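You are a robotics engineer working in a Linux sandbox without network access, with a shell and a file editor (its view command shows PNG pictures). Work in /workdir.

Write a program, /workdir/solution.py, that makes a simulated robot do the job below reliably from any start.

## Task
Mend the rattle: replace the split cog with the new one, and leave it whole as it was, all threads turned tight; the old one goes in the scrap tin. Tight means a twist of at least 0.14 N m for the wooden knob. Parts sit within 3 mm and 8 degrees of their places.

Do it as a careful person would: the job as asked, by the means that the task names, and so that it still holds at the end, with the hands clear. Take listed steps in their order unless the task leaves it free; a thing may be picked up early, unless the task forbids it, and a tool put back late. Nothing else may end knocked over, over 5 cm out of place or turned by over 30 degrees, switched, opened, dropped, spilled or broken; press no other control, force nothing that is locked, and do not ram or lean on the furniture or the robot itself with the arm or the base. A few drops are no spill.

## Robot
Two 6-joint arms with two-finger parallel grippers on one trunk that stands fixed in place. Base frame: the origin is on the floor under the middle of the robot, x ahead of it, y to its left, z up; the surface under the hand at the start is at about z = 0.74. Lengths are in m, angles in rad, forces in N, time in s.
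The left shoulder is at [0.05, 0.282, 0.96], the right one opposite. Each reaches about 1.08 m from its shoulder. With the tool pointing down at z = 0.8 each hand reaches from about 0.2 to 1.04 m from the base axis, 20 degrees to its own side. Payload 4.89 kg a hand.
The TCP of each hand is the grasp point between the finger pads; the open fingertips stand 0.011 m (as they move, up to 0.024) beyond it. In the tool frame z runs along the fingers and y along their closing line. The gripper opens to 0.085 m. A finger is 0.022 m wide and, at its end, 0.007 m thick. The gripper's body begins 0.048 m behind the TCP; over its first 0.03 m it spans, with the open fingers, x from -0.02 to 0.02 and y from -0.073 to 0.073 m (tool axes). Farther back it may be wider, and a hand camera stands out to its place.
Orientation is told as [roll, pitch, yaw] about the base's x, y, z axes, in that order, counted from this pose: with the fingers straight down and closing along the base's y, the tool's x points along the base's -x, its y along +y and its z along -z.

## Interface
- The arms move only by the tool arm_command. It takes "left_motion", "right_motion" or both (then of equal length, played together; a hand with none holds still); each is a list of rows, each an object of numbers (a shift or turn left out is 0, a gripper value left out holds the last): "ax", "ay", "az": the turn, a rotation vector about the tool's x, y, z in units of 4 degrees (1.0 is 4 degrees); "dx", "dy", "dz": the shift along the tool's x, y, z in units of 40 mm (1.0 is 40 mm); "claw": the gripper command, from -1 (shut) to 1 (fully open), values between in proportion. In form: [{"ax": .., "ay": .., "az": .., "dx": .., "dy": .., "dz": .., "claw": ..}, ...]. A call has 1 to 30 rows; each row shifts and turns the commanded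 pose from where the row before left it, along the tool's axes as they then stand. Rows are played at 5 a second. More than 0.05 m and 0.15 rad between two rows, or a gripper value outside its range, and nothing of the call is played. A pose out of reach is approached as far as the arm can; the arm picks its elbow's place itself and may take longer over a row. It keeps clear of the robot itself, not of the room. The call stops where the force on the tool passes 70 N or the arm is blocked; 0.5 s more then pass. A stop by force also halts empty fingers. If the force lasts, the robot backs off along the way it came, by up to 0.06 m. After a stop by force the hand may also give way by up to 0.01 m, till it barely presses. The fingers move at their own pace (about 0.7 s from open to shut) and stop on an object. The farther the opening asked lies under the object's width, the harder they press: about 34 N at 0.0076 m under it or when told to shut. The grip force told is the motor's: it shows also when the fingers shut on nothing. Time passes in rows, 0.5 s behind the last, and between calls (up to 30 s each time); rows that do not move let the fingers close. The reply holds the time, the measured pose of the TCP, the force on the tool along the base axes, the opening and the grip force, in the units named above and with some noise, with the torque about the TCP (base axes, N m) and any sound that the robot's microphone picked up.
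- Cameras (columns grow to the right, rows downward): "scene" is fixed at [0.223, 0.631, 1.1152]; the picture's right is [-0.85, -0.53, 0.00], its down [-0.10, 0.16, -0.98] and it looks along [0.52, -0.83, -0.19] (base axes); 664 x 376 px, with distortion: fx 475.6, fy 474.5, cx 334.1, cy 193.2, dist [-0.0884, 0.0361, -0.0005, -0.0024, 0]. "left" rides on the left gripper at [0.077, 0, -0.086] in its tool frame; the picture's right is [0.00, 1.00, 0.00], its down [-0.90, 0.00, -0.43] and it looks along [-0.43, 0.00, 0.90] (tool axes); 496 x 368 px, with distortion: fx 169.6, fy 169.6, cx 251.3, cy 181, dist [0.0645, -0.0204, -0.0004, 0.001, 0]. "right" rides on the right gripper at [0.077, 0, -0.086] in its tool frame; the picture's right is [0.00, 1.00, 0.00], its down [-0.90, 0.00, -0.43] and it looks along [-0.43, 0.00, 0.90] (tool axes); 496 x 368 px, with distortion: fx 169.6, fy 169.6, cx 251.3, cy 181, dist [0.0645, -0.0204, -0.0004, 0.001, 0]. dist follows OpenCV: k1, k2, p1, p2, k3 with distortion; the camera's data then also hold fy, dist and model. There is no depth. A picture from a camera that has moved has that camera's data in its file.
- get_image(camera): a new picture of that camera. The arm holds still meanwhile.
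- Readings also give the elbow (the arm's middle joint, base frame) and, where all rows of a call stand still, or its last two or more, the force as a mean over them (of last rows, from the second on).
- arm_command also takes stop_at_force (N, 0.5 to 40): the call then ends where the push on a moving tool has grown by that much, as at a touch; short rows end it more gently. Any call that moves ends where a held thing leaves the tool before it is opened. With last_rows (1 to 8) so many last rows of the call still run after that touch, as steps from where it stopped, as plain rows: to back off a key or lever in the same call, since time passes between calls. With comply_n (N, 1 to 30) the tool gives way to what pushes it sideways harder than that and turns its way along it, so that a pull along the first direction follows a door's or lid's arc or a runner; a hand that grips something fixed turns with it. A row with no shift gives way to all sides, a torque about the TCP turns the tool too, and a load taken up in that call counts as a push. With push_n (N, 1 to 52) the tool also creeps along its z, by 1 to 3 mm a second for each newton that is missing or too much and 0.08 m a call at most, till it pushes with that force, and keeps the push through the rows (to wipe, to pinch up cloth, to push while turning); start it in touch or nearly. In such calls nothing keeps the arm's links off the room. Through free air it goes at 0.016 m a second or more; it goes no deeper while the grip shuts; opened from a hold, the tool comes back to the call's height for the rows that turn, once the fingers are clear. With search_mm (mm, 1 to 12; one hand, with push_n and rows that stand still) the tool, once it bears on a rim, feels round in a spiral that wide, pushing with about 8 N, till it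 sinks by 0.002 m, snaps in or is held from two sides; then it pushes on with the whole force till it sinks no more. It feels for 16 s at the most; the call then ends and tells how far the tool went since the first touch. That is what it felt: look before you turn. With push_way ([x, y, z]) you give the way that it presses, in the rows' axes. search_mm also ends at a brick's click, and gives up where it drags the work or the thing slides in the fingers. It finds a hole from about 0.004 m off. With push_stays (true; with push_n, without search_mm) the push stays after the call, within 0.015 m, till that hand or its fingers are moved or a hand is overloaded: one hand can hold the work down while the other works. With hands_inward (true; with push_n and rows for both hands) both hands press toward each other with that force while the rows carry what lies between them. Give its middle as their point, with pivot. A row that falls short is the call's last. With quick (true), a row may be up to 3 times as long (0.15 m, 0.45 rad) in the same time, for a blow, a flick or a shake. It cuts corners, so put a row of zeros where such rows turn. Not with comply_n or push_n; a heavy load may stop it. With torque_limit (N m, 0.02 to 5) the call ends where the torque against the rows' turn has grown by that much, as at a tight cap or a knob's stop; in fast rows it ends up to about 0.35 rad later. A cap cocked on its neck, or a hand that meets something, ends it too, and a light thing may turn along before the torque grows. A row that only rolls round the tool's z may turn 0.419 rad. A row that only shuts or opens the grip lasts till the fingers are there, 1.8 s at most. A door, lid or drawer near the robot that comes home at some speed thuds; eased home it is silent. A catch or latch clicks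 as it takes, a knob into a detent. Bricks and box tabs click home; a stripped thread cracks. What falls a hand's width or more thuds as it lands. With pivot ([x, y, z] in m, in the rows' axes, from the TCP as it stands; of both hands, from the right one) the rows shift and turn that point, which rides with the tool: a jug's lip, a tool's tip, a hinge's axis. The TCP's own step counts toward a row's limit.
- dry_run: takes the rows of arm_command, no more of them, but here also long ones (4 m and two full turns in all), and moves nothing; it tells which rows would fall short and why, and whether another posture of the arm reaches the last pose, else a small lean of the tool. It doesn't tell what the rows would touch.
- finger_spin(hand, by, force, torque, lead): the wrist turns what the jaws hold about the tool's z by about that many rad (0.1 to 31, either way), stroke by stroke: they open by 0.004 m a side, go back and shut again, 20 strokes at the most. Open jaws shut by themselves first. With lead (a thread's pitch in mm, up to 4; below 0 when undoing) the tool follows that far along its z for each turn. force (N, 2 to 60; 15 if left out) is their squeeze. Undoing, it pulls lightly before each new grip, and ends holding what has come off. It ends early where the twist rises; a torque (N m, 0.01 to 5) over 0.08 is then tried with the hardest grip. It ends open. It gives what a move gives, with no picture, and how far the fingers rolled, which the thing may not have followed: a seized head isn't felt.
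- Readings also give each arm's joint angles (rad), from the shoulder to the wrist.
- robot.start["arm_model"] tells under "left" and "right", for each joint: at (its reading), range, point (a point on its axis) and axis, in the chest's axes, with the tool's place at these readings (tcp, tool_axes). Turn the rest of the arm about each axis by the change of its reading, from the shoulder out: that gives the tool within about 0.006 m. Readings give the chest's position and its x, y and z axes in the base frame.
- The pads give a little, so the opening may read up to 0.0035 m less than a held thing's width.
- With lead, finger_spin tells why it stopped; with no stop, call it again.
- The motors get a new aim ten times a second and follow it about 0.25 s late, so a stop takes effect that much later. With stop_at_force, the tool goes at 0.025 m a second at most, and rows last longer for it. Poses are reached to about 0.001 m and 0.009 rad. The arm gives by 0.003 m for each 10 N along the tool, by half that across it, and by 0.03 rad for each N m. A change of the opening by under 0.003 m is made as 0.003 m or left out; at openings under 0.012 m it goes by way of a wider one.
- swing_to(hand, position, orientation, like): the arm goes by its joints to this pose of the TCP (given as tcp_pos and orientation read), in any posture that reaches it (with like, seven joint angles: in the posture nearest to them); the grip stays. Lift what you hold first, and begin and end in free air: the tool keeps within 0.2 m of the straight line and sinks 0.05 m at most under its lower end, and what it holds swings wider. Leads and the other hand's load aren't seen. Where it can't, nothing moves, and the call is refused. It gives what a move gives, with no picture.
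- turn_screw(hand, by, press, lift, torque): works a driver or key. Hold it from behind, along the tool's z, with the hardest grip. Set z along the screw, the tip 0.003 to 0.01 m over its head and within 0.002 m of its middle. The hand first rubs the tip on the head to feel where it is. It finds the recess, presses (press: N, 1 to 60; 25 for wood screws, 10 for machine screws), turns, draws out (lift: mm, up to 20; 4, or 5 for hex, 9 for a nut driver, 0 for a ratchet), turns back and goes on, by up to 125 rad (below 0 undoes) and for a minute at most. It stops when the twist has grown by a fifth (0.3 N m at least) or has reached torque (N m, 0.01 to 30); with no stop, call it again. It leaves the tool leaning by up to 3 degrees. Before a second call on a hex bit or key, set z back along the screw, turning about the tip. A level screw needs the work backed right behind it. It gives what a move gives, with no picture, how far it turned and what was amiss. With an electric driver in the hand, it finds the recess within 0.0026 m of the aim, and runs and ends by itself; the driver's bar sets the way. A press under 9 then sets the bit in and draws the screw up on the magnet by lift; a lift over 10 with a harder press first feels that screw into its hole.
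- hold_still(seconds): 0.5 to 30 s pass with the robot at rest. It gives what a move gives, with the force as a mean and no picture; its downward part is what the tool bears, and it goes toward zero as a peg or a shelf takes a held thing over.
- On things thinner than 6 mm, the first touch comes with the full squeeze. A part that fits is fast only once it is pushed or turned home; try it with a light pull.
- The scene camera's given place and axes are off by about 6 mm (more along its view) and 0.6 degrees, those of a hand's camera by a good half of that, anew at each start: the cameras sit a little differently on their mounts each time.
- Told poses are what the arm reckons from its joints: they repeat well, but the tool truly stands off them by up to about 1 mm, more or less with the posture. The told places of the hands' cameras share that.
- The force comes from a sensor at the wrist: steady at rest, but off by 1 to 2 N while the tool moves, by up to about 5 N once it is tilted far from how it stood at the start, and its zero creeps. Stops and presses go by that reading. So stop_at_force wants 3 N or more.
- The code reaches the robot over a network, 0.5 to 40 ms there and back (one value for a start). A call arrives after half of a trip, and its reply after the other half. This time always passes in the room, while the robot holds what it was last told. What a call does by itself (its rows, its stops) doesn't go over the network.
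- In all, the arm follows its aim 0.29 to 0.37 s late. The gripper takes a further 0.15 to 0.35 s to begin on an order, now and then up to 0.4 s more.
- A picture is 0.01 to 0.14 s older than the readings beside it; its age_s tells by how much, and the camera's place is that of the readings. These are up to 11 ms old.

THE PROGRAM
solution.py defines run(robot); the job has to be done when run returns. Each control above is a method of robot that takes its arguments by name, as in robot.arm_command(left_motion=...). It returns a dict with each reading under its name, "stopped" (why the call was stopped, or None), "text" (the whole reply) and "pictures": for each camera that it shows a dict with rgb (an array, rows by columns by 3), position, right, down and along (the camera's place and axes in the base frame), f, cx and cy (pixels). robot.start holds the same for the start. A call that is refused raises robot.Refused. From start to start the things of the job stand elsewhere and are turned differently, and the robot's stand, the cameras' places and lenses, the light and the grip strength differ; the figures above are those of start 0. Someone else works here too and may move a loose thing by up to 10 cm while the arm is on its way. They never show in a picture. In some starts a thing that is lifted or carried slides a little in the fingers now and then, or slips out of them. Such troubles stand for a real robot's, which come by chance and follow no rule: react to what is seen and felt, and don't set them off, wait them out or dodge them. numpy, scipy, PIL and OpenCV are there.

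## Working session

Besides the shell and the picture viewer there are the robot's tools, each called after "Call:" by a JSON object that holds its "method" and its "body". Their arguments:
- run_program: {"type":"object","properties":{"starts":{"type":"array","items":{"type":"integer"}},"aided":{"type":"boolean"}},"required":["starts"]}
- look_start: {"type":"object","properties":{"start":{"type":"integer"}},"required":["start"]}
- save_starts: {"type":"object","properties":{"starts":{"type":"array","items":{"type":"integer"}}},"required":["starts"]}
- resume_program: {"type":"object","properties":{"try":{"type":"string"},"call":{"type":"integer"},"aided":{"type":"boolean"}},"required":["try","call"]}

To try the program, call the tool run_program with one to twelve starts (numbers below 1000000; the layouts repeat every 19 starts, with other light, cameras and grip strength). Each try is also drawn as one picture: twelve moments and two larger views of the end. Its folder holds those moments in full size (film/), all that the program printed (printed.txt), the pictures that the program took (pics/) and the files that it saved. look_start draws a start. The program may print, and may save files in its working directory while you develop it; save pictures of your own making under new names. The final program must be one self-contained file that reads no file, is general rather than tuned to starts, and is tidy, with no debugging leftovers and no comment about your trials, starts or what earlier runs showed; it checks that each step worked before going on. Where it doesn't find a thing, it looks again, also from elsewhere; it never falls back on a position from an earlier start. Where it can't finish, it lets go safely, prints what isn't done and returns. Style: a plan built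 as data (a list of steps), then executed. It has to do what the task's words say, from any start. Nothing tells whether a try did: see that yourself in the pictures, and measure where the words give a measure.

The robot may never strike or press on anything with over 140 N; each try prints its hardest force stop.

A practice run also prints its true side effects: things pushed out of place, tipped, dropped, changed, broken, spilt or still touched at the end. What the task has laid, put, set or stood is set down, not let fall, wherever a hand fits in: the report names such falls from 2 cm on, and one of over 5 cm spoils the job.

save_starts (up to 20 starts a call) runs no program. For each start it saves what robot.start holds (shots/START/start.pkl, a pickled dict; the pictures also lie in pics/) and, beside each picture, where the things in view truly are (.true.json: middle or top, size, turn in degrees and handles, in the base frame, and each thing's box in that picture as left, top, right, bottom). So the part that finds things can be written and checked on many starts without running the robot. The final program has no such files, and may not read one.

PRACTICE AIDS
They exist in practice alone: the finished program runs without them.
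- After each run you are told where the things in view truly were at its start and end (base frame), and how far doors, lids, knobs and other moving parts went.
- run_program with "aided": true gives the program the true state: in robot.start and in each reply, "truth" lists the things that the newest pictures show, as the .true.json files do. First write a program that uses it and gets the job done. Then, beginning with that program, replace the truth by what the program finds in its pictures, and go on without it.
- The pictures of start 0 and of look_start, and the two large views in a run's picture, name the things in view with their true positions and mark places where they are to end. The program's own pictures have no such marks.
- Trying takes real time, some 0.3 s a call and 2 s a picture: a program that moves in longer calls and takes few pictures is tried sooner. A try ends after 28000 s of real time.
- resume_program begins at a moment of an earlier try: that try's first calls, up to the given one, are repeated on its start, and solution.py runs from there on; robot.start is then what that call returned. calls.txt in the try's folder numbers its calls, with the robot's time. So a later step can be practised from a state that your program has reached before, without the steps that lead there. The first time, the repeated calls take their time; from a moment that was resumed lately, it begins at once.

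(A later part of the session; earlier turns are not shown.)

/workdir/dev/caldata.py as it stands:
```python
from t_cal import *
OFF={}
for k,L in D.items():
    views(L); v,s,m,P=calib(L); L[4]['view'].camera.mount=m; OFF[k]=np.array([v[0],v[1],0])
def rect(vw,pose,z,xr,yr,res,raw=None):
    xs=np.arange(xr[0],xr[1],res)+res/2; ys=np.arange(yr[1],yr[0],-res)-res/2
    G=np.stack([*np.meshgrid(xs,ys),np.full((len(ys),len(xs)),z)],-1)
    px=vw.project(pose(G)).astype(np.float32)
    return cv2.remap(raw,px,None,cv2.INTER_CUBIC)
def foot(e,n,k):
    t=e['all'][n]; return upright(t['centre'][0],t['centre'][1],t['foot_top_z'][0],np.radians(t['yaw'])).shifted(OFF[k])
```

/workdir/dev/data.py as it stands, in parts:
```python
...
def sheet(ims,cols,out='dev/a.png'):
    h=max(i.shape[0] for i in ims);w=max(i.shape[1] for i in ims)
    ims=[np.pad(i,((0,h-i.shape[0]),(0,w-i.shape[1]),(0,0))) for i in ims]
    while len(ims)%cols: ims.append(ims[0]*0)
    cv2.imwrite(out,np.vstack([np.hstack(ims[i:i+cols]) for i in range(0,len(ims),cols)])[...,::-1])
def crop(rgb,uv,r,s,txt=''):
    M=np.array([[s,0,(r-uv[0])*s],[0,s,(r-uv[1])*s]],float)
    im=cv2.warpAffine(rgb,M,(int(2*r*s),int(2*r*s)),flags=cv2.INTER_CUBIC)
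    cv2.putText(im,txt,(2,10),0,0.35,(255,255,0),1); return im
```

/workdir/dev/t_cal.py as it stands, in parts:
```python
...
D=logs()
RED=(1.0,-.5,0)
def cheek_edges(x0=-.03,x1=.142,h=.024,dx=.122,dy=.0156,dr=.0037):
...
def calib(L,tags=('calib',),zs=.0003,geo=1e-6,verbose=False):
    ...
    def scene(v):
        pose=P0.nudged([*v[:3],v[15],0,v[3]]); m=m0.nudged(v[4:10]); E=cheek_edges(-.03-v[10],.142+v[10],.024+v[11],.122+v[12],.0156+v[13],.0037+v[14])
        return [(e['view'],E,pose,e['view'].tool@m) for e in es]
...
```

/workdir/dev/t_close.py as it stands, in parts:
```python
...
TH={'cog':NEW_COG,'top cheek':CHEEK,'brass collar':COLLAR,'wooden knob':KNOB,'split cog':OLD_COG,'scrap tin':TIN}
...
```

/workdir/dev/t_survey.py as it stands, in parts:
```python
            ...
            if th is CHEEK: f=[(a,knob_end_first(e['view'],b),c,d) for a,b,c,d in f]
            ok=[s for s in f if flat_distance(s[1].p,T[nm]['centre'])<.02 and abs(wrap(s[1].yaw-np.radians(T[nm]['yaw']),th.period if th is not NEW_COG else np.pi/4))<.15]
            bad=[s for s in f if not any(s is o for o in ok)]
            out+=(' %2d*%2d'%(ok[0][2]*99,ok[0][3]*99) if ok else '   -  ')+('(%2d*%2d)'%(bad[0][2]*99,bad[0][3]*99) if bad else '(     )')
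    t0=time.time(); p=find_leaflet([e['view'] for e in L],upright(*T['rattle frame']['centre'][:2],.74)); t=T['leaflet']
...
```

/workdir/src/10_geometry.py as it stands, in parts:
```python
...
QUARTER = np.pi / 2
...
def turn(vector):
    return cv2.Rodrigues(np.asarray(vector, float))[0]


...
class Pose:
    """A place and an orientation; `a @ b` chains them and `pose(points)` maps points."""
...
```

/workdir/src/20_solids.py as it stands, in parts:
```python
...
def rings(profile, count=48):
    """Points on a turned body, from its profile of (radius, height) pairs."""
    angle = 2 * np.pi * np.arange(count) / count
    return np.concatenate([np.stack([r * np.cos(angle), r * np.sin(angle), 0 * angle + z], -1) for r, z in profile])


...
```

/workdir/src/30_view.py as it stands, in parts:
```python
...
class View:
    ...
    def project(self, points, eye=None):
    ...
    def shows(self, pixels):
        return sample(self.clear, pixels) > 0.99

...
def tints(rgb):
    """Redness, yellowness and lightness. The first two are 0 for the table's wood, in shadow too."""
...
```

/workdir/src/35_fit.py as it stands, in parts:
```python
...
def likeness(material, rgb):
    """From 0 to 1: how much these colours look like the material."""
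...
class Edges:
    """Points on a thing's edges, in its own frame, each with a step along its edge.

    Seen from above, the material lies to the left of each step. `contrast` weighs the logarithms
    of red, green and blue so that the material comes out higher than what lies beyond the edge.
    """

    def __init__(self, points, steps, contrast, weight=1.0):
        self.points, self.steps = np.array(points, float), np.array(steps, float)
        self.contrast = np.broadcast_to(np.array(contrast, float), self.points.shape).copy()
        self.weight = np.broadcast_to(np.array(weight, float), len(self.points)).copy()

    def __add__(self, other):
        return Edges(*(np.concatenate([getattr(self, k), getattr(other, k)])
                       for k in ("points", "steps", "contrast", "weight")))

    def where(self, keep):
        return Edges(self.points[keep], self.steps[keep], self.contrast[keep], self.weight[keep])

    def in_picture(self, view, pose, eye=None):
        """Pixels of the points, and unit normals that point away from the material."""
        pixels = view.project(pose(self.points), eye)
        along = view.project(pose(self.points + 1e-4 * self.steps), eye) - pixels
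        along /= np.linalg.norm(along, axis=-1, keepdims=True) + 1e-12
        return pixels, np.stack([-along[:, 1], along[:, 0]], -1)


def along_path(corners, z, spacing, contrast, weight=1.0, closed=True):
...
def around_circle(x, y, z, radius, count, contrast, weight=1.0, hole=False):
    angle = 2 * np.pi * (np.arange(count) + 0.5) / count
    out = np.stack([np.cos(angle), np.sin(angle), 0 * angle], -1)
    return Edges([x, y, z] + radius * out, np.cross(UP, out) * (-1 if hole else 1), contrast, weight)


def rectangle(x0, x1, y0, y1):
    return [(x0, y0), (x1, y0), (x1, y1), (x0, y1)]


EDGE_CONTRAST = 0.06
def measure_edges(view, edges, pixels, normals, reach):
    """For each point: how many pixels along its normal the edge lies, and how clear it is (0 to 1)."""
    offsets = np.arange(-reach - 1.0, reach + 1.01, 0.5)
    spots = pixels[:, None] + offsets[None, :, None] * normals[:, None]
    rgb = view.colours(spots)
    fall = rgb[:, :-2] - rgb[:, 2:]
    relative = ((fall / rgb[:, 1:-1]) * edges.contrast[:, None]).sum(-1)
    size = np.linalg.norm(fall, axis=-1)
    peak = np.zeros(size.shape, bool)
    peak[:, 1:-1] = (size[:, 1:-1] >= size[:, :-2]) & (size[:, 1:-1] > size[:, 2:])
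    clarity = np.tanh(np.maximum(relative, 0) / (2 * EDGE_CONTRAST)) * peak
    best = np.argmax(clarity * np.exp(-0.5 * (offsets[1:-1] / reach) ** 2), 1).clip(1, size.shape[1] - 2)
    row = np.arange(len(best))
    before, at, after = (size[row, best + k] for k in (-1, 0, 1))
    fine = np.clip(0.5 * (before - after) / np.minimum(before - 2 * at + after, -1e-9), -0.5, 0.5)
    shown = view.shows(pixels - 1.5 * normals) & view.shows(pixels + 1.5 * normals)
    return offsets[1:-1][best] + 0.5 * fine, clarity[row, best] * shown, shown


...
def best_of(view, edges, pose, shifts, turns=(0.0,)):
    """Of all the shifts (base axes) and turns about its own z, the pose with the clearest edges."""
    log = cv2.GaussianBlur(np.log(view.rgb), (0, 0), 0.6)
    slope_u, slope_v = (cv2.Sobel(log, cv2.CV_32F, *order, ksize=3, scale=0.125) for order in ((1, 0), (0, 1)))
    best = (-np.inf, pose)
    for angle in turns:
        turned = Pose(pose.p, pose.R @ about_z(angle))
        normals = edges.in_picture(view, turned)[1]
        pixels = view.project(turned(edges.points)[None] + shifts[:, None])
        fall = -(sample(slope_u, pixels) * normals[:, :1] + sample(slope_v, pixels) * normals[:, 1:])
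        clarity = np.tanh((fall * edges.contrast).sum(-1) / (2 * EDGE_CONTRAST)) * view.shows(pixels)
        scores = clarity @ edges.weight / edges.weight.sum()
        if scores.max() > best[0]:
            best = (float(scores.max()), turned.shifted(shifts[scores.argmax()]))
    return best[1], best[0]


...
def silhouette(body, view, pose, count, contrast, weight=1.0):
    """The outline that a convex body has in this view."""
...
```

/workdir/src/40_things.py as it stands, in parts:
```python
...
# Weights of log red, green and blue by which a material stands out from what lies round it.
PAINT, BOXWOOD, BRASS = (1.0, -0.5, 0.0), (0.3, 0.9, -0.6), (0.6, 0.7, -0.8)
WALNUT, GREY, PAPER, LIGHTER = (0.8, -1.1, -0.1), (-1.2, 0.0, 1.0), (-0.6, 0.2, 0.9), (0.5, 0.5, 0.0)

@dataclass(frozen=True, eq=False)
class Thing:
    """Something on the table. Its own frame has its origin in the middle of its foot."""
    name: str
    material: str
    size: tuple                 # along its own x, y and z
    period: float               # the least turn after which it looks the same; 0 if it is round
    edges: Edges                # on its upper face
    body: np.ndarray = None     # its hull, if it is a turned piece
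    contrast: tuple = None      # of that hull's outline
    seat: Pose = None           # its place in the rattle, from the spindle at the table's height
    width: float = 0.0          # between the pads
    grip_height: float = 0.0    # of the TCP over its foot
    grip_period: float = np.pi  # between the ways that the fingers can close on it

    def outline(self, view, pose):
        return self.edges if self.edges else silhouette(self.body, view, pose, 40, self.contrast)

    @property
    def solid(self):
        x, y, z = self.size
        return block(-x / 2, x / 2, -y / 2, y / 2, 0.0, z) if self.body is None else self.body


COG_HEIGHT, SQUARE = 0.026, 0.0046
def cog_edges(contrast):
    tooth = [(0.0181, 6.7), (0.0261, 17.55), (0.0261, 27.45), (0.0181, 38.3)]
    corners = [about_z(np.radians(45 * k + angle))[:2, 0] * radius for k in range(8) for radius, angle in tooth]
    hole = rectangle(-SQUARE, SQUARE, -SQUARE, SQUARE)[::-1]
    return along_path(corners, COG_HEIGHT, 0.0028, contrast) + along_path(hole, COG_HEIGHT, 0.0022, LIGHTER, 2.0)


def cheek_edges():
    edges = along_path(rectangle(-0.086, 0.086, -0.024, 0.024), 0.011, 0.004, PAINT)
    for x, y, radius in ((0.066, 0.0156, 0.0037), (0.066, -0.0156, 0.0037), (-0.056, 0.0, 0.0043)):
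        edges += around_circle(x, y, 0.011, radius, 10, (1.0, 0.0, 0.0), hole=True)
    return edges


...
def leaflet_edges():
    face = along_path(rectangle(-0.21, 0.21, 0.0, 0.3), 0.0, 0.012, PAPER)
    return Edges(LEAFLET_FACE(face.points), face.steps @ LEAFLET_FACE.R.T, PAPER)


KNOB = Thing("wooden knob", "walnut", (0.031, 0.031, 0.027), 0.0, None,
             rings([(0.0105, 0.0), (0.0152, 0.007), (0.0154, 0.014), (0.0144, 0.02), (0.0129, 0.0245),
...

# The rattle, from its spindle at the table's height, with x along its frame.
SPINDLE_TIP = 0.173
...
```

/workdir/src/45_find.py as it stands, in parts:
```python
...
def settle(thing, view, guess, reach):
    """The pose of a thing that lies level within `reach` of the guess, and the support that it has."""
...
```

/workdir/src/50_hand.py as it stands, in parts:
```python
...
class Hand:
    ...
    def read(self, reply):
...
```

View /workdir/dev/a.png

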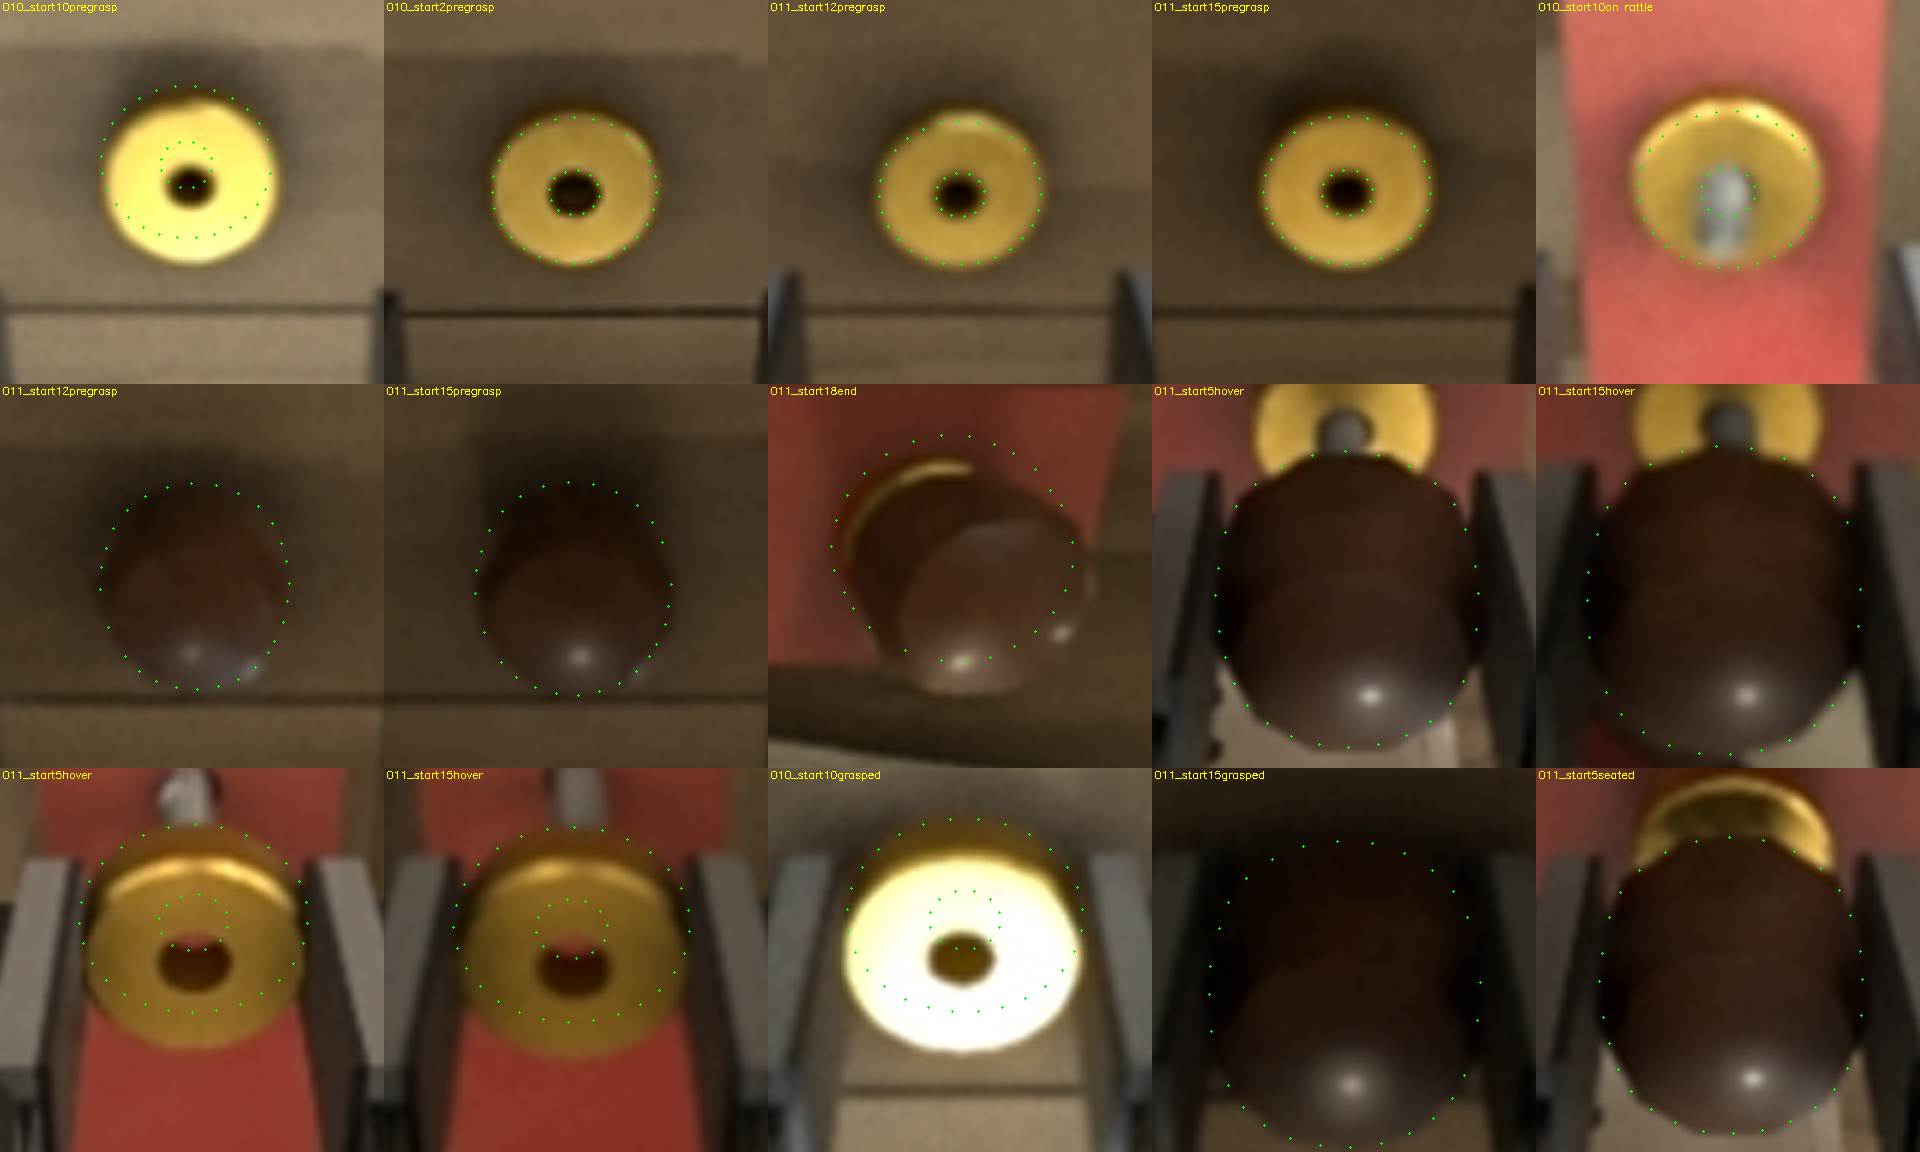

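```bash
cd /workdir; python - <<'EOF'
s=open('src/35_fit.py').read()
s=s.replace('''    Seen from above, the material lies to the left of each step. `contrast` weighs the logarithms
    of red, green and blue so that the material comes out higher than what lies beyond the edge.
''','''    Seen from above, the material lies to the left of each step. `contrast` holds two ways to weigh
    the logarithms of red, green and blue; by one of them the material outdoes what lies beyond it.
''')
s=s.replace("np.broadcast_to(np.array(contrast, float), self.points.shape).copy()","np.broadcast_to(np.array(contrast, float), (len(self.points), 2, 3)).copy()")
s=s.replace('''    def where(self, keep):
        return Edges(self.points[keep], self.steps[keep], self.contrast[keep], self.weight[keep])

''','')
s=s.replace("relative = ((fall / rgb[:, 1:-1]) * edges.contrast[:, None]).sum(-1)","relative = np.einsum(\"psc,pkc->psk\", fall / rgb[:, 1:-1], edges.contrast).max(-1)")
s=s.replace("clarity = np.tanh((fall * edges.contrast).sum(-1) / (2 * EDGE_CONTRAST)) * view.shows(pixels)","relative = np.einsum(\"spc,pkc->spk\", fall, edges.contrast).max(-1)\n        clarity = np.tanh(relative / (2 * EDGE_CONTRAST)) * view.shows(pixels)")
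open('src/35_fit.py','w').write(s)
s=open('src/40_things.py').read()
i=s.index('PAINT, BOXWOOD'); j=s.index('@dataclass')
s=s[:i]+'''REDDER, YELLOWER, GREYER = (1.0, -1.0, 0.0), (0.5, 0.8, -1.3), (-1.2, 0.0, 1.2)
LIGHTER, DARKER = (0.4, 0.3, 0.0), (-0.35, -0.35, 0.0)
PAINT, BOXWOOD, BRASS, WALNUT = (REDDER, LIGHTER), (YELLOWER, LIGHTER), (YELLOWER, LIGHTER), (REDDER, DARKER)
GREY, PAPER, HOLE = (GREYER, DARKER), (GREYER, LIGHTER), (LIGHTER, LIGHTER)


'''+s[j:]
s=s.replace('''    edges: Edges                # on its upper face
    body: np.ndarray = None     # its hull, if it is a turned piece
    contrast: tuple = None      # of that hull's outline
''','''    contrast: tuple             # of its outline
    edges: Edges                # on its upper face
    body: np.ndarray = None     # its hull, if it is a turned piece
''')
s=s.replace('''        return self.edges if self.edges else silhouette(self.body, view, pose, 40, self.contrast)
''','''        if self.period:
            return self.edges
        outline = silhouette(self.body, view, pose, 40, self.contrast)
        return outline + self.edges if self.edges else outline
''')
s=s.replace("0.0022, LIGHTER, 2.0)","0.0022, HOLE, 2.0)").replace("10, (1.0, 0.0, 0.0), hole=True","10, HOLE, hole=True")
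i=s.index('KNOB = Thing'); j=s.index('# The rattle, from')
s=s[:i]+'''KNOB = Thing("wooden knob", "walnut", (0.031, 0.031, 0.027), 0.0, WALNUT, None,
             rings([(0.0105, 0.0), (0.0152, 0.007), (0.0154, 0.014), (0.0144, 0.02), (0.0129, 0.0245),
                    (0.004, 0.027)], 40),
             Pose((0.0, 0.0, 0.161)), 0.032, 0.0245, np.pi / 8)
COLLAR = Thing("brass collar", "brass", (0.028, 0.028, 0.01), 0.0, BRASS,
               around_circle(0.0, 0.0, 0.01, 0.0041, 14, HOLE, hole=True),
               rings([(0.0132, 0.0), (0.014, 0.001), (0.014, 0.009), (0.0132, 0.01)], 40),
               Pose((0.0, 0.0, 0.1484)), 0.028, 0.025, np.pi / 8)
CHEEK = Thing("top cheek", "paint", (0.172, 0.048, 0.011), 2 * np.pi, PAINT, cheek_edges(), None,
              Pose((0.056, 0.0, 0.1384), turn((0.0, -0.017, 0.0))), 0.048, 0.0225)
NEW_COG = Thing("new cog", "boxwood", (0.05, 0.05, COG_HEIGHT), QUARTER, BOXWOOD, cog_edges(BOXWOOD),
                rings([(0.0255, 0.0), (0.0255, COG_HEIGHT)], 40), Pose((0.0, 0.0, 0.111)), 0.0496, 0.025, np.pi / 4)
OLD_COG = replace(NEW_COG, name="split cog", material="grey", contrast=GREY, edges=cog_edges(GREY))
TIN = Thing("scrap tin", "grey", (0.13, 0.1, 0.028), np.pi, PAPER,
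            along_path(rectangle(-0.065, 0.065, -0.05, 0.05), 0.028, 0.006, PAPER))
LEAFLET = Thing("leaflet", "paper", (0.42, 0.193, 0.265), 2 * np.pi, PAPER, leaflet_edges())

'''+s[j:]
open('src/40_things.py','w').write(s)
s=open('dev/t_cal.py').read()
s=s.replace("RED=(1.0,-.5,0)","RED=PAINT").replace("def cheek_edges","def cheek_edges_").replace("E=cheek_edges(","E=cheek_edges_(")
open('dev/t_cal.py','w').write(s)
EOF
python dev/t_close.py; sed -i 's/ok=\[s for s in f if/f=[(a,b,a,1) for a,b in f]; ok=[s for s in f if/; s/f=\[(a,knob_end_first(e\[.view.\],b),c,d) for a,b,c,d in f\]/f=[(a,knob_end_first(e["view"],b)) for a,b in f]/; s/%2d\*%2d/%2d/g; s/(ok\[0\]\[2\]\*99,ok\[0\]\[3\]\*99)/(ok[0][2]*99)/; s/(bad\[0\]\[2\]\*99,bad\[0\]\[3\]\*99)/(bad[0][2]*99)/; s/   -  /  -/; s/(     )/(  )/' dev/t_survey.py; python dev/t_survey.py 2>&1 | head -20
```

```text
high cog cog
    0.97(0.00) -0.6,0.3,0 | 0.94(0.00) 0.3,0.4,0 | 0.90(0.00) -0.6,-0.3,0 | 0.95(0.00) 0.6,0.7,0 | 0.90(0.16) -0.0,0.2,0 | 0.97(0.00) 0.5,-0.2,0 | 0.90(0.00) -0.8,0.2,-1 | 0.91(0.00) 0.0,-0.5,0
pregrasp cog cog
    0.87(0.00) -0.2,-0.7,0 | 0.85(0.00) -0.2,0.3,0 | 0.94(0.00) -0.5,-0.3,0 | 0.97(0.00) -0.8,-0.3,0 | 0.77(0.00) -0.6,-0.0,0 | 0.95(0.00) -0.2,0.1,0 | 0.79(0.00) -0.5,-0.0,-1 | 0.83(0.00) -0.2,-0.6,-1
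high top cheek top cheek
    1.00(0.00) -0.6,0.2,0 | 1.00(0.00) -0.2,0.3,0 | 1.00(0.00) -1.3,0.6,0 | 1.00(0.00) -0.3,0.3,0 | 0.96(0.00) 0.4,-0.2,0 | 0.99(0.00) 0.8,-0.1,0 | 1.00(0.00) -1.2,0.3,-1 | 1.00(0.00) -0.5,-0.0,0
pregrasp top cheek top cheek
    0.93(0.00) 0.3,-0.0,0 | 1.00(0.00) -0.2,0.1,0 | 0.97(0.00) -0.8,0.4,0 | 0.98(0.00) -0.5,-0.6,0 | 1.00(0.00) -0.0,-0.6,0 | 0.99(0.00) 0.6,-0.6,0 | 1.00(0.00) -0.2,0.2,-1 | 1.00(0.00) -0.7,-0.1,0
high brass collar brass collar
    0.89(0.00) -0.5,0.3,0 | 0.97(0.00) 0.7,0.3,0 | 0.90(0.00) 0.4,-0.0,0 | 0.96(0.00) -0.3,0.4,0 | 0.95(0.00) 0.5,0.3,0 | 0.97(0.00) 1.4,0.4,0 | 0.95(0.00) -1.5,0.6,0 | 0.83(0.00) 0.4,-0.0,0
pregrasp brass collar brass collar
    0.74(0.00) 0.6,-0.3,0 | 0.73(0.00) 0.1,0.0,0 | 0.89(0.00) -0.3,-0.5,0 | 0.84(0.00) -0.2,-0.7,0 | 0.84(0.00) -0.6,-0.4,0 | 0.83(0.00) -0.1,0.4,0 | 0.68(0.00) 0.4,-0.5,0 | 0.87(0.00) -0.2,-0.1,0 | 0.86(0.00) -0.2,-0.0,0
high wooden knob wooden knob
    0.69(0.19) -0.6,-0.4,0 | 0.70(0.23) 0.2,-1.0,0 | 0.69(0.23) -0.2,-0.1,0 | 0.62(0.21) -0.0,-0.8,0 | 0.50(0.27) 6.5,-1.1,0 | 0.85(0.17) -0.2,-0.8,0 | 0.75(0.26) -2.6,0.3,0 | 0.98(0.21) -0.2,-0.6,0
pregrasp wooden knob wooden knob
    0.87(0.24) 0.1,0.3,0 | 0.88(0.21) 0.5,-0.3,0 | 0.90(0.24) 0.7,-0.0,0 | 0.85(0.20) 0.5,-0.6,0 | 0.54(0.00) 0.3,0.1,0 | 0.48(0.28) -2.3,0.1,0 | 0.80(0.24) 0.3,-0.7,0 | 0.95(0.18) 0.2,0.8,0 | 0.90(0.32) 0.2,-0.5,0
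on rattle brass collar brass collar
    0.46(0.00) 0.1,0.1,0 | 0.48(0.00) -0.8,0.6,0 | 0.37(0.00) -0.5,0.1,0 | 0.43(0.00) -0.6,-0.3,0 | 0.37(0.00) -0.5,0.8,0 | 0.47(0.00) -0.4,0.3,0 | 0.42(0.00) -0.3,-1.1,0 | 0.46(0.00) -0.8,0.1,0 | 0.50(0.00) -0.2,0.2,0
on rattle top cheek top cheek
    0.76(0.00) -2.9,0.2,0 | 0.76(0.00) -0.2,-0.3,0 | 0.77(0.00) 0.1,0.2,0 | 0.79(0.00) -0.2,-1.0,0 | 0.74(0.00) -0.3,0.1,0 | 0.75(0.00) -0.5,0.2,0 | 0.76(0.00) -0.5,-1.2,0 | 0.79(0.00) -2.9,0.6,0 | 0.77(0.00) -0.2,-0.1,0
open old split cog
    0.71(0.00) 0.3,0.0,0 | 0.75(0.07) 0.1,0.2,-45 | 0.70(0.00) 0.1,0.1,-45 | 0.72(0.00) -0.7,-0.2,44 | 0.72(0.16) -0.7,0.1,0 | 0.71(0.04) -0.4,-0.2,-1 | 0.70(0.00) -0.4,0.9,44 | 0.70(0.00) -0.2,0.1,45
open new cog
    0.62(0.00) 0.5,0.9,0 | 0.66(0.00) -0.5,0.0,0 | 0.67(0.00) 0.1,0.3,1 | 0.64(0.00) -1.0,0.7,0 | 0.62(0.00) -0.5,0.1,0 | 0.61(0.00) -0.2,0.6,0 | 0.60(0.00) 0.4,0.7,0 | 0.66(0.00) -0.4,-0.1,0
scrapped split cog
    0.14(0.14) -48.0,40.8,19 | 0.14(0.12) -56.7,6.4,17 | 0.10(0.08) -49.3,20.9,24 | 0.80(0.22) -0.2,-0.7,0 | 0.17(0.17) -46.9,40.1,-20 | 0.17(0.14) -50.6,-17.1,-19 | 0.35(0.15) 71.8,-74.2,0 | 0.75(0.16) -0.0,-0.3,0
over tin scrap tin
    0.53(0.25) 0.4,0.3,0 | 0.53(0.08) 0.3,-0.4,0 | 0.55(0.09) 0.0,0.4,0 | none | 0.59(0.12) 0.0,0.8,0 | 0.56(0.10) 0.0,-0.7,0 | 0.51(0.13) -0.2,0.3,0 | none
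scrapped scrap tin
    0.80(0.27) -0.0,0.5,0 | 0.83(0.13) -0.0,-0.6,0 | 0.86(0.00) -0.3,0.2,0 | none | 0.85(0.18) -0.1,0.3,1 | 0.88(0.06) -0.1,-0.9,0 | 0.76(0.07) -0.3,0.4,0 | none
end wooden knob
    0.45(0.07) 0.5,0.4,0 | 0.65(0.11) 0.5,-0.0,0 | 0.49(0.07) 0.2,-0.4,0 | 0.67(0.06) -0.0,-0.4,0 | 0.61(0.08) 0.1,-0.3,0 | 0.51(0.12) 0.4,-0.5,0 | 0.62(0.07) 0.5,-0.4,0 | 0.58(0.07) 0.3,-0.4,0
start19   | 45(20) 74(34) | 98( 9) 96( 9) | 79(22) 66(22) (array([-8.,  2.]), 0) 0.1
start20   | 50(25) 51(23) | 77(13)  -( 8) | 88(17) 64(23) (array([-2., -4.]), -1) 0.1
start22   | 65(34) 41(21) | 93( 7)  -( 9) | 51(17) 54(19) (array([-4., -6.]), 0) 0.1
start23   | 65(33) 46(22) | 91( 9)  -( 9) | 70(25) 78(16) (array([-4., -1.]), 0) 0.1
start25   | 62(33) 50(20) | 93(44) 92(15) | 94(29)  -(19) (array([-6., -1.]), 0) 0.1
start26   | 69(28) 45(24) | 96(10) 94(11) | 78(32) 60(16) (array([-10.,  -3.]), 0) 0.1
start27   | 66(34) 54(22) | 92(45) 88(17) | 90(27)  -(18) (array([ 2., -2.]), 0) 0.1
start28   | 30(31) 69(30) |  -(17) 87(17) | 77(21) 89(23) (array([-5., -4.]), -1) 0.1
start30   | 56(23)  -( 9) | 92(  )  -( 5) | 52(22)  -(25) (array([-5.,  3.]), 0) 0.1
start33   | 37(18) 70(34) | 92(38) 94(18) | 84(24) 81(23) (array([-1.,  3.]), 0) 0.1
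start35   | 58(25) 72(30) | 95(17) 95(26) | 84(21) 82(13) (array([-0.,  0.]), 0) 0.1
start37   | 43(13) 74(33) | 80( 5) 94(30) | 91(28) 95(36) (array([2., 2.]), 0) 0.1
start10   | 70(28) 57(22) | 95( 9) 97( 9) | 52(17) 44(10) (array([ -3., -11.]), 1) 0.1
start13   | 49(38) 79(39) | 44(18) 94(  ) | 93(20) 88(38) (array([-6.,  1.]), 0) 0.1
start2    | 70(29) 32(16) |  -(22)  -(11) | 88(24) 42(17) (array([-2.,  1.]), 0) 0.1
start0    | 49(21) 69(35) | 94(11) 81(  ) | 82(16) 79(38) (array([-2.,  0.]), 0) 0.1
start12   | 64(28) 63(26) | 90(  ) 94( 6) | 87(24) 81(17) (array([1., 1.]), 0) 0.1
start15   | 46(19) 67(33) | 88(12) 84(14) | 66(31) 68(22) (array([ 3., -4.]), 0) 0.1
start18   | 37(12) 69(29) | 87(  ) 92(22) | 95(21) 85(17) (array([-1.,  0.]), -1) 0.1
start5    | 73(34) 56(26) | 86(10) 81( 5) | 79(27)  -(21) (array([-0., -0.]), 0) 0.1
```

```bash
cd /workdir; cp src/35_fit.py /tmp/35_old.py; python - <<'EOF'
s=open('src/35_fit.py').read()
i=s.index("    fall = rgb[:, :-2] - rgb[:, 2:]"); j=s.index("    fine = np.clip")
s=s[:i]+'''    fall = np.einsum("psc,pkc->psk", (rgb[:, :-2] - rgb[:, 2:]) / rgb.mean(1, keepdims=True), edges.contrast).max(-1)
    peak = np.zeros(fall.shape, bool)
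    peak[:, 1:-1] = (fall[:, 1:-1] >= fall[:, :-2]) & (fall[:, 1:-1] > fall[:, 2:])
    clarity = np.tanh(np.maximum(fall, 0) / (2 * EDGE_CONTRAST)) * peak
    best = np.argmax(clarity * np.exp(-0.5 * (offsets[1:-1] / reach) ** 2), 1).clip(1, fall.shape[1] - 2)
    row = np.arange(len(best))
    before, at, after = (fall[row, best + k] for k in (-1, 0, 1))
'''+s[j:]
open('src/35_fit.py','w').write(s)
EOF
python dev/t_close.py | head -16; python dev/t_cal.py | grep start | awk 'NR%2==0' | cut -c1-120;  python dev/t_geo.py | grep median
```

```text
high cog cog
    0.97(0.00) -0.6,0.4,0 | 0.94(0.00) 0.3,0.3,0 | 0.90(0.00) -0.7,-0.4,0 | 0.95(0.00) 0.6,0.7,0 | 0.90(0.15) 0.0,0.4,0 | 0.97(0.00) 0.5,-0.2,0 | 0.90(0.00) -0.6,0.2,-1 | 0.91(0.00) -0.1,-0.4,0
pregrasp cog cog
    0.87(0.00) -0.2,-0.7,0 | 0.86(0.00) -0.1,0.3,0 | 0.94(0.00) -0.3,-0.3,0 | 0.97(0.00) -0.6,-0.4,0 | 0.76(0.00) -0.6,-0.1,0 | 0.94(0.00) -0.3,0.0,0 | 0.79(0.00) -0.4,0.0,-1 | 0.85(0.00) -0.2,-0.6,-1
high top cheek top cheek
    0.96(0.00) -0.6,0.3,0 | 0.93(0.00) -0.2,0.6,0 | 0.96(0.00) -1.5,0.5,0 | 0.90(0.00) -0.4,0.6,0 | 0.88(0.00) 0.2,-0.0,0 | 0.93(0.00) 0.7,-0.0,0 | 0.99(0.00) -1.1,0.5,-1 | 0.98(0.00) -0.6,-0.2,-1
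pregrasp top cheek top cheek
    0.87(0.00) 0.3,-0.0,0 | 0.95(0.00) -0.2,0.2,0 | 0.92(0.00) -0.6,0.4,0 | 0.94(0.00) -0.4,-0.6,0 | 0.91(0.00) 0.0,-0.5,0 | 0.95(0.00) 0.5,-0.5,0 | 0.99(0.00) -0.2,0.2,-1 | 0.98(0.00) -0.7,-0.1,0
high brass collar brass collar
    0.86(0.00) 0.8,-0.2,0 | 0.74(0.00) 0.6,-1.4,0 | 0.81(0.00) -0.4,-1.9,0 | 0.81(0.00) 0.7,-1.2,0 | 0.68(0.00) -0.0,-0.5,0 | 0.76(0.00) 2.2,-0.8,0 | 0.63(0.00) 0.0,-0.5,0 | 0.83(0.00) 0.8,-0.6,0
pregrasp brass collar brass collar
    0.92(0.00) 0.6,-0.3,0 | 0.84(0.00) 0.1,0.0,0 | 0.96(0.00) -0.2,-0.6,0 | 0.90(0.00) -0.2,-0.7,0 | 0.96(0.00) -0.8,-0.2,0 | 0.94(0.00) -0.3,0.3,0 | 0.82(0.00) 0.4,-0.6,0 | 0.92(0.00) -0.2,0.1,0 | 0.91(0.00) -0.3,0.1,0
high wooden knob wooden knob
    0.72(0.16) -0.6,0.3,0 | 0.70(0.30) 0.2,-0.9,0 | 0.69(0.21) -0.4,-0.2,0 | 0.60(0.23) -0.1,-0.6,0 | 0.48(0.29) 6.2,0.3,0 | 0.90(0.17) -0.2,-0.8,0 | 0.80(0.24) -2.2,0.3,0 | 0.95(0.23) -0.3,-0.6,0
pregrasp wooden knob wooden knob
    0.85(0.24) 0.2,0.3,0 | 0.82(0.24) 0.6,-0.2,0 | 0.93(0.57) 0.9,-0.1,0 | 0.85(0.20) 0.6,-0.6,0 | 0.56(0.00) 0.5,0.1,0 | 0.52(0.18) -0.9,-0.3,0 | 0.85(0.23) 0.3,-0.7,0 | 0.97(0.31) 0.5,0.9,0 | 0.90(0.38) 0.2,-0.7,0
010_start10 [ -0.2  -0.7   0.    0.8  -0.1   1.7   3.8 -13.9  -9.3  -0.2   0.3   0.2   0.3  -0.1  -0.1  -3.3] 0.9
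010_start13 [-0.5 -0.1 -0.  -1.5  0.6  1.8 -3.2  1.5 -5.7 -0.   0.2  0.2  0.1 -0.  -0.   0.1] 0.93
010_start2 [-0.5  0.8  0.   2.7  0.5 -0.7  0.6 -3.4 -3.7  1.7  0.2  0.2  0.2 -0.  -0.1  1. ] 0.91
011_start0 [ 1.2  0.  -0.  -4.5  0.9 -1.5 -5.6 -7.4  0.8  1.1 -0.4  0.  -0.4 -0.2 -0.1  1.9] 0.93
011_start12 [-0.7  1.1 -0.  -0.8  1.6 -0.5 -4.1 -2.5  3.5  1.7  0.1  0.2 -0.  -0.1 -0.1  0.4] 0.9
011_start15 [ 1.  -0.4  0.   4.  -1.5  0.1  2.1 -4.6  7.3  1.4  0.8  0.3  0.5  0.  -0.   0.9] 0.9
011_start18 [ 0.8  1.4 -0.  -7.4  4.   0.5 -2.5  1.6 -7.5 -0.5  0.1  0.1  0.1 -0.  -0.   0.4] 0.89
011_start5 [ 0.2  0.8  0.  -2.3  2.  -2.4  1.9 -6.1 -7.3  3.4  0.1  0.1  0.1 -0.  -0.1 -0.4] 0.93
011_start9 [ 0.6 -0.9 -0.  -1.4  0.  -2.3 -4.4 -0.1 -5.8 -0.3 -0.1  0.1 -0.1  0.  -0.   0.9] 0.94
median [ 0.19 -0.18 -4.7  -0.27  0.81 -0.52  0.22  0.01]
median [ 0.03 -0.2   0.    0.08 -1.47]
```

```bash
cd /workdir; cp /tmp/35_old.py src/35_fit.py; cat > dev/t_z.py <<'EOF'
import sys;sys.path.insert(0,'dev')
from t_close import *
ims=[]
for k,tag,n in [('011_start15','high ','wooden knob'),('011_start5','high ','wooden knob'),('011_start15','pregrasp ','wooden knob'),('011_start12','pregrasp ','wooden knob'),('010_start2','pregrasp ','wooden knob')]:
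    e=[e for e in D[k] if e['tag'] in(tag,tag+n)][-1]; P=foot(e,n,k); v=e['view']; c=v.project(P([0,0,.01])); th=TH[n]
    p=settle(th,v,P,.008)[0]
    r,y,l=tints(v.rgb)
    for src in(np.clip(e['pic']['rgb']*3.,0,255).astype(np.uint8),np.repeat(np.clip(r*700+50,0,255).astype(np.uint8)[...,None],3,2),np.repeat((likeness('walnut',v.rgb)*255).astype(np.uint8)[...,None],3,2)):
        im=crop(src,c,26,7,k+tag)
        for q in v.project(p(th.outline(v,p).points)): cv2.circle(im,tuple(((q-c+26)*7).round().astype(int).tolist()),1,(0,255,0),-1)
        for q in v.project(P(th.outline(v,P).points)): cv2.circle(im,tuple(((q-c+26)*7).round().astype(int).tolist()),1,(255,0,255),-1)
        ims.append(im)
sheet(ims[0::3]+ims[1::3]+ims[2::3],5)
EOF
python dev/t_z.py
```

```text
(no output)
```

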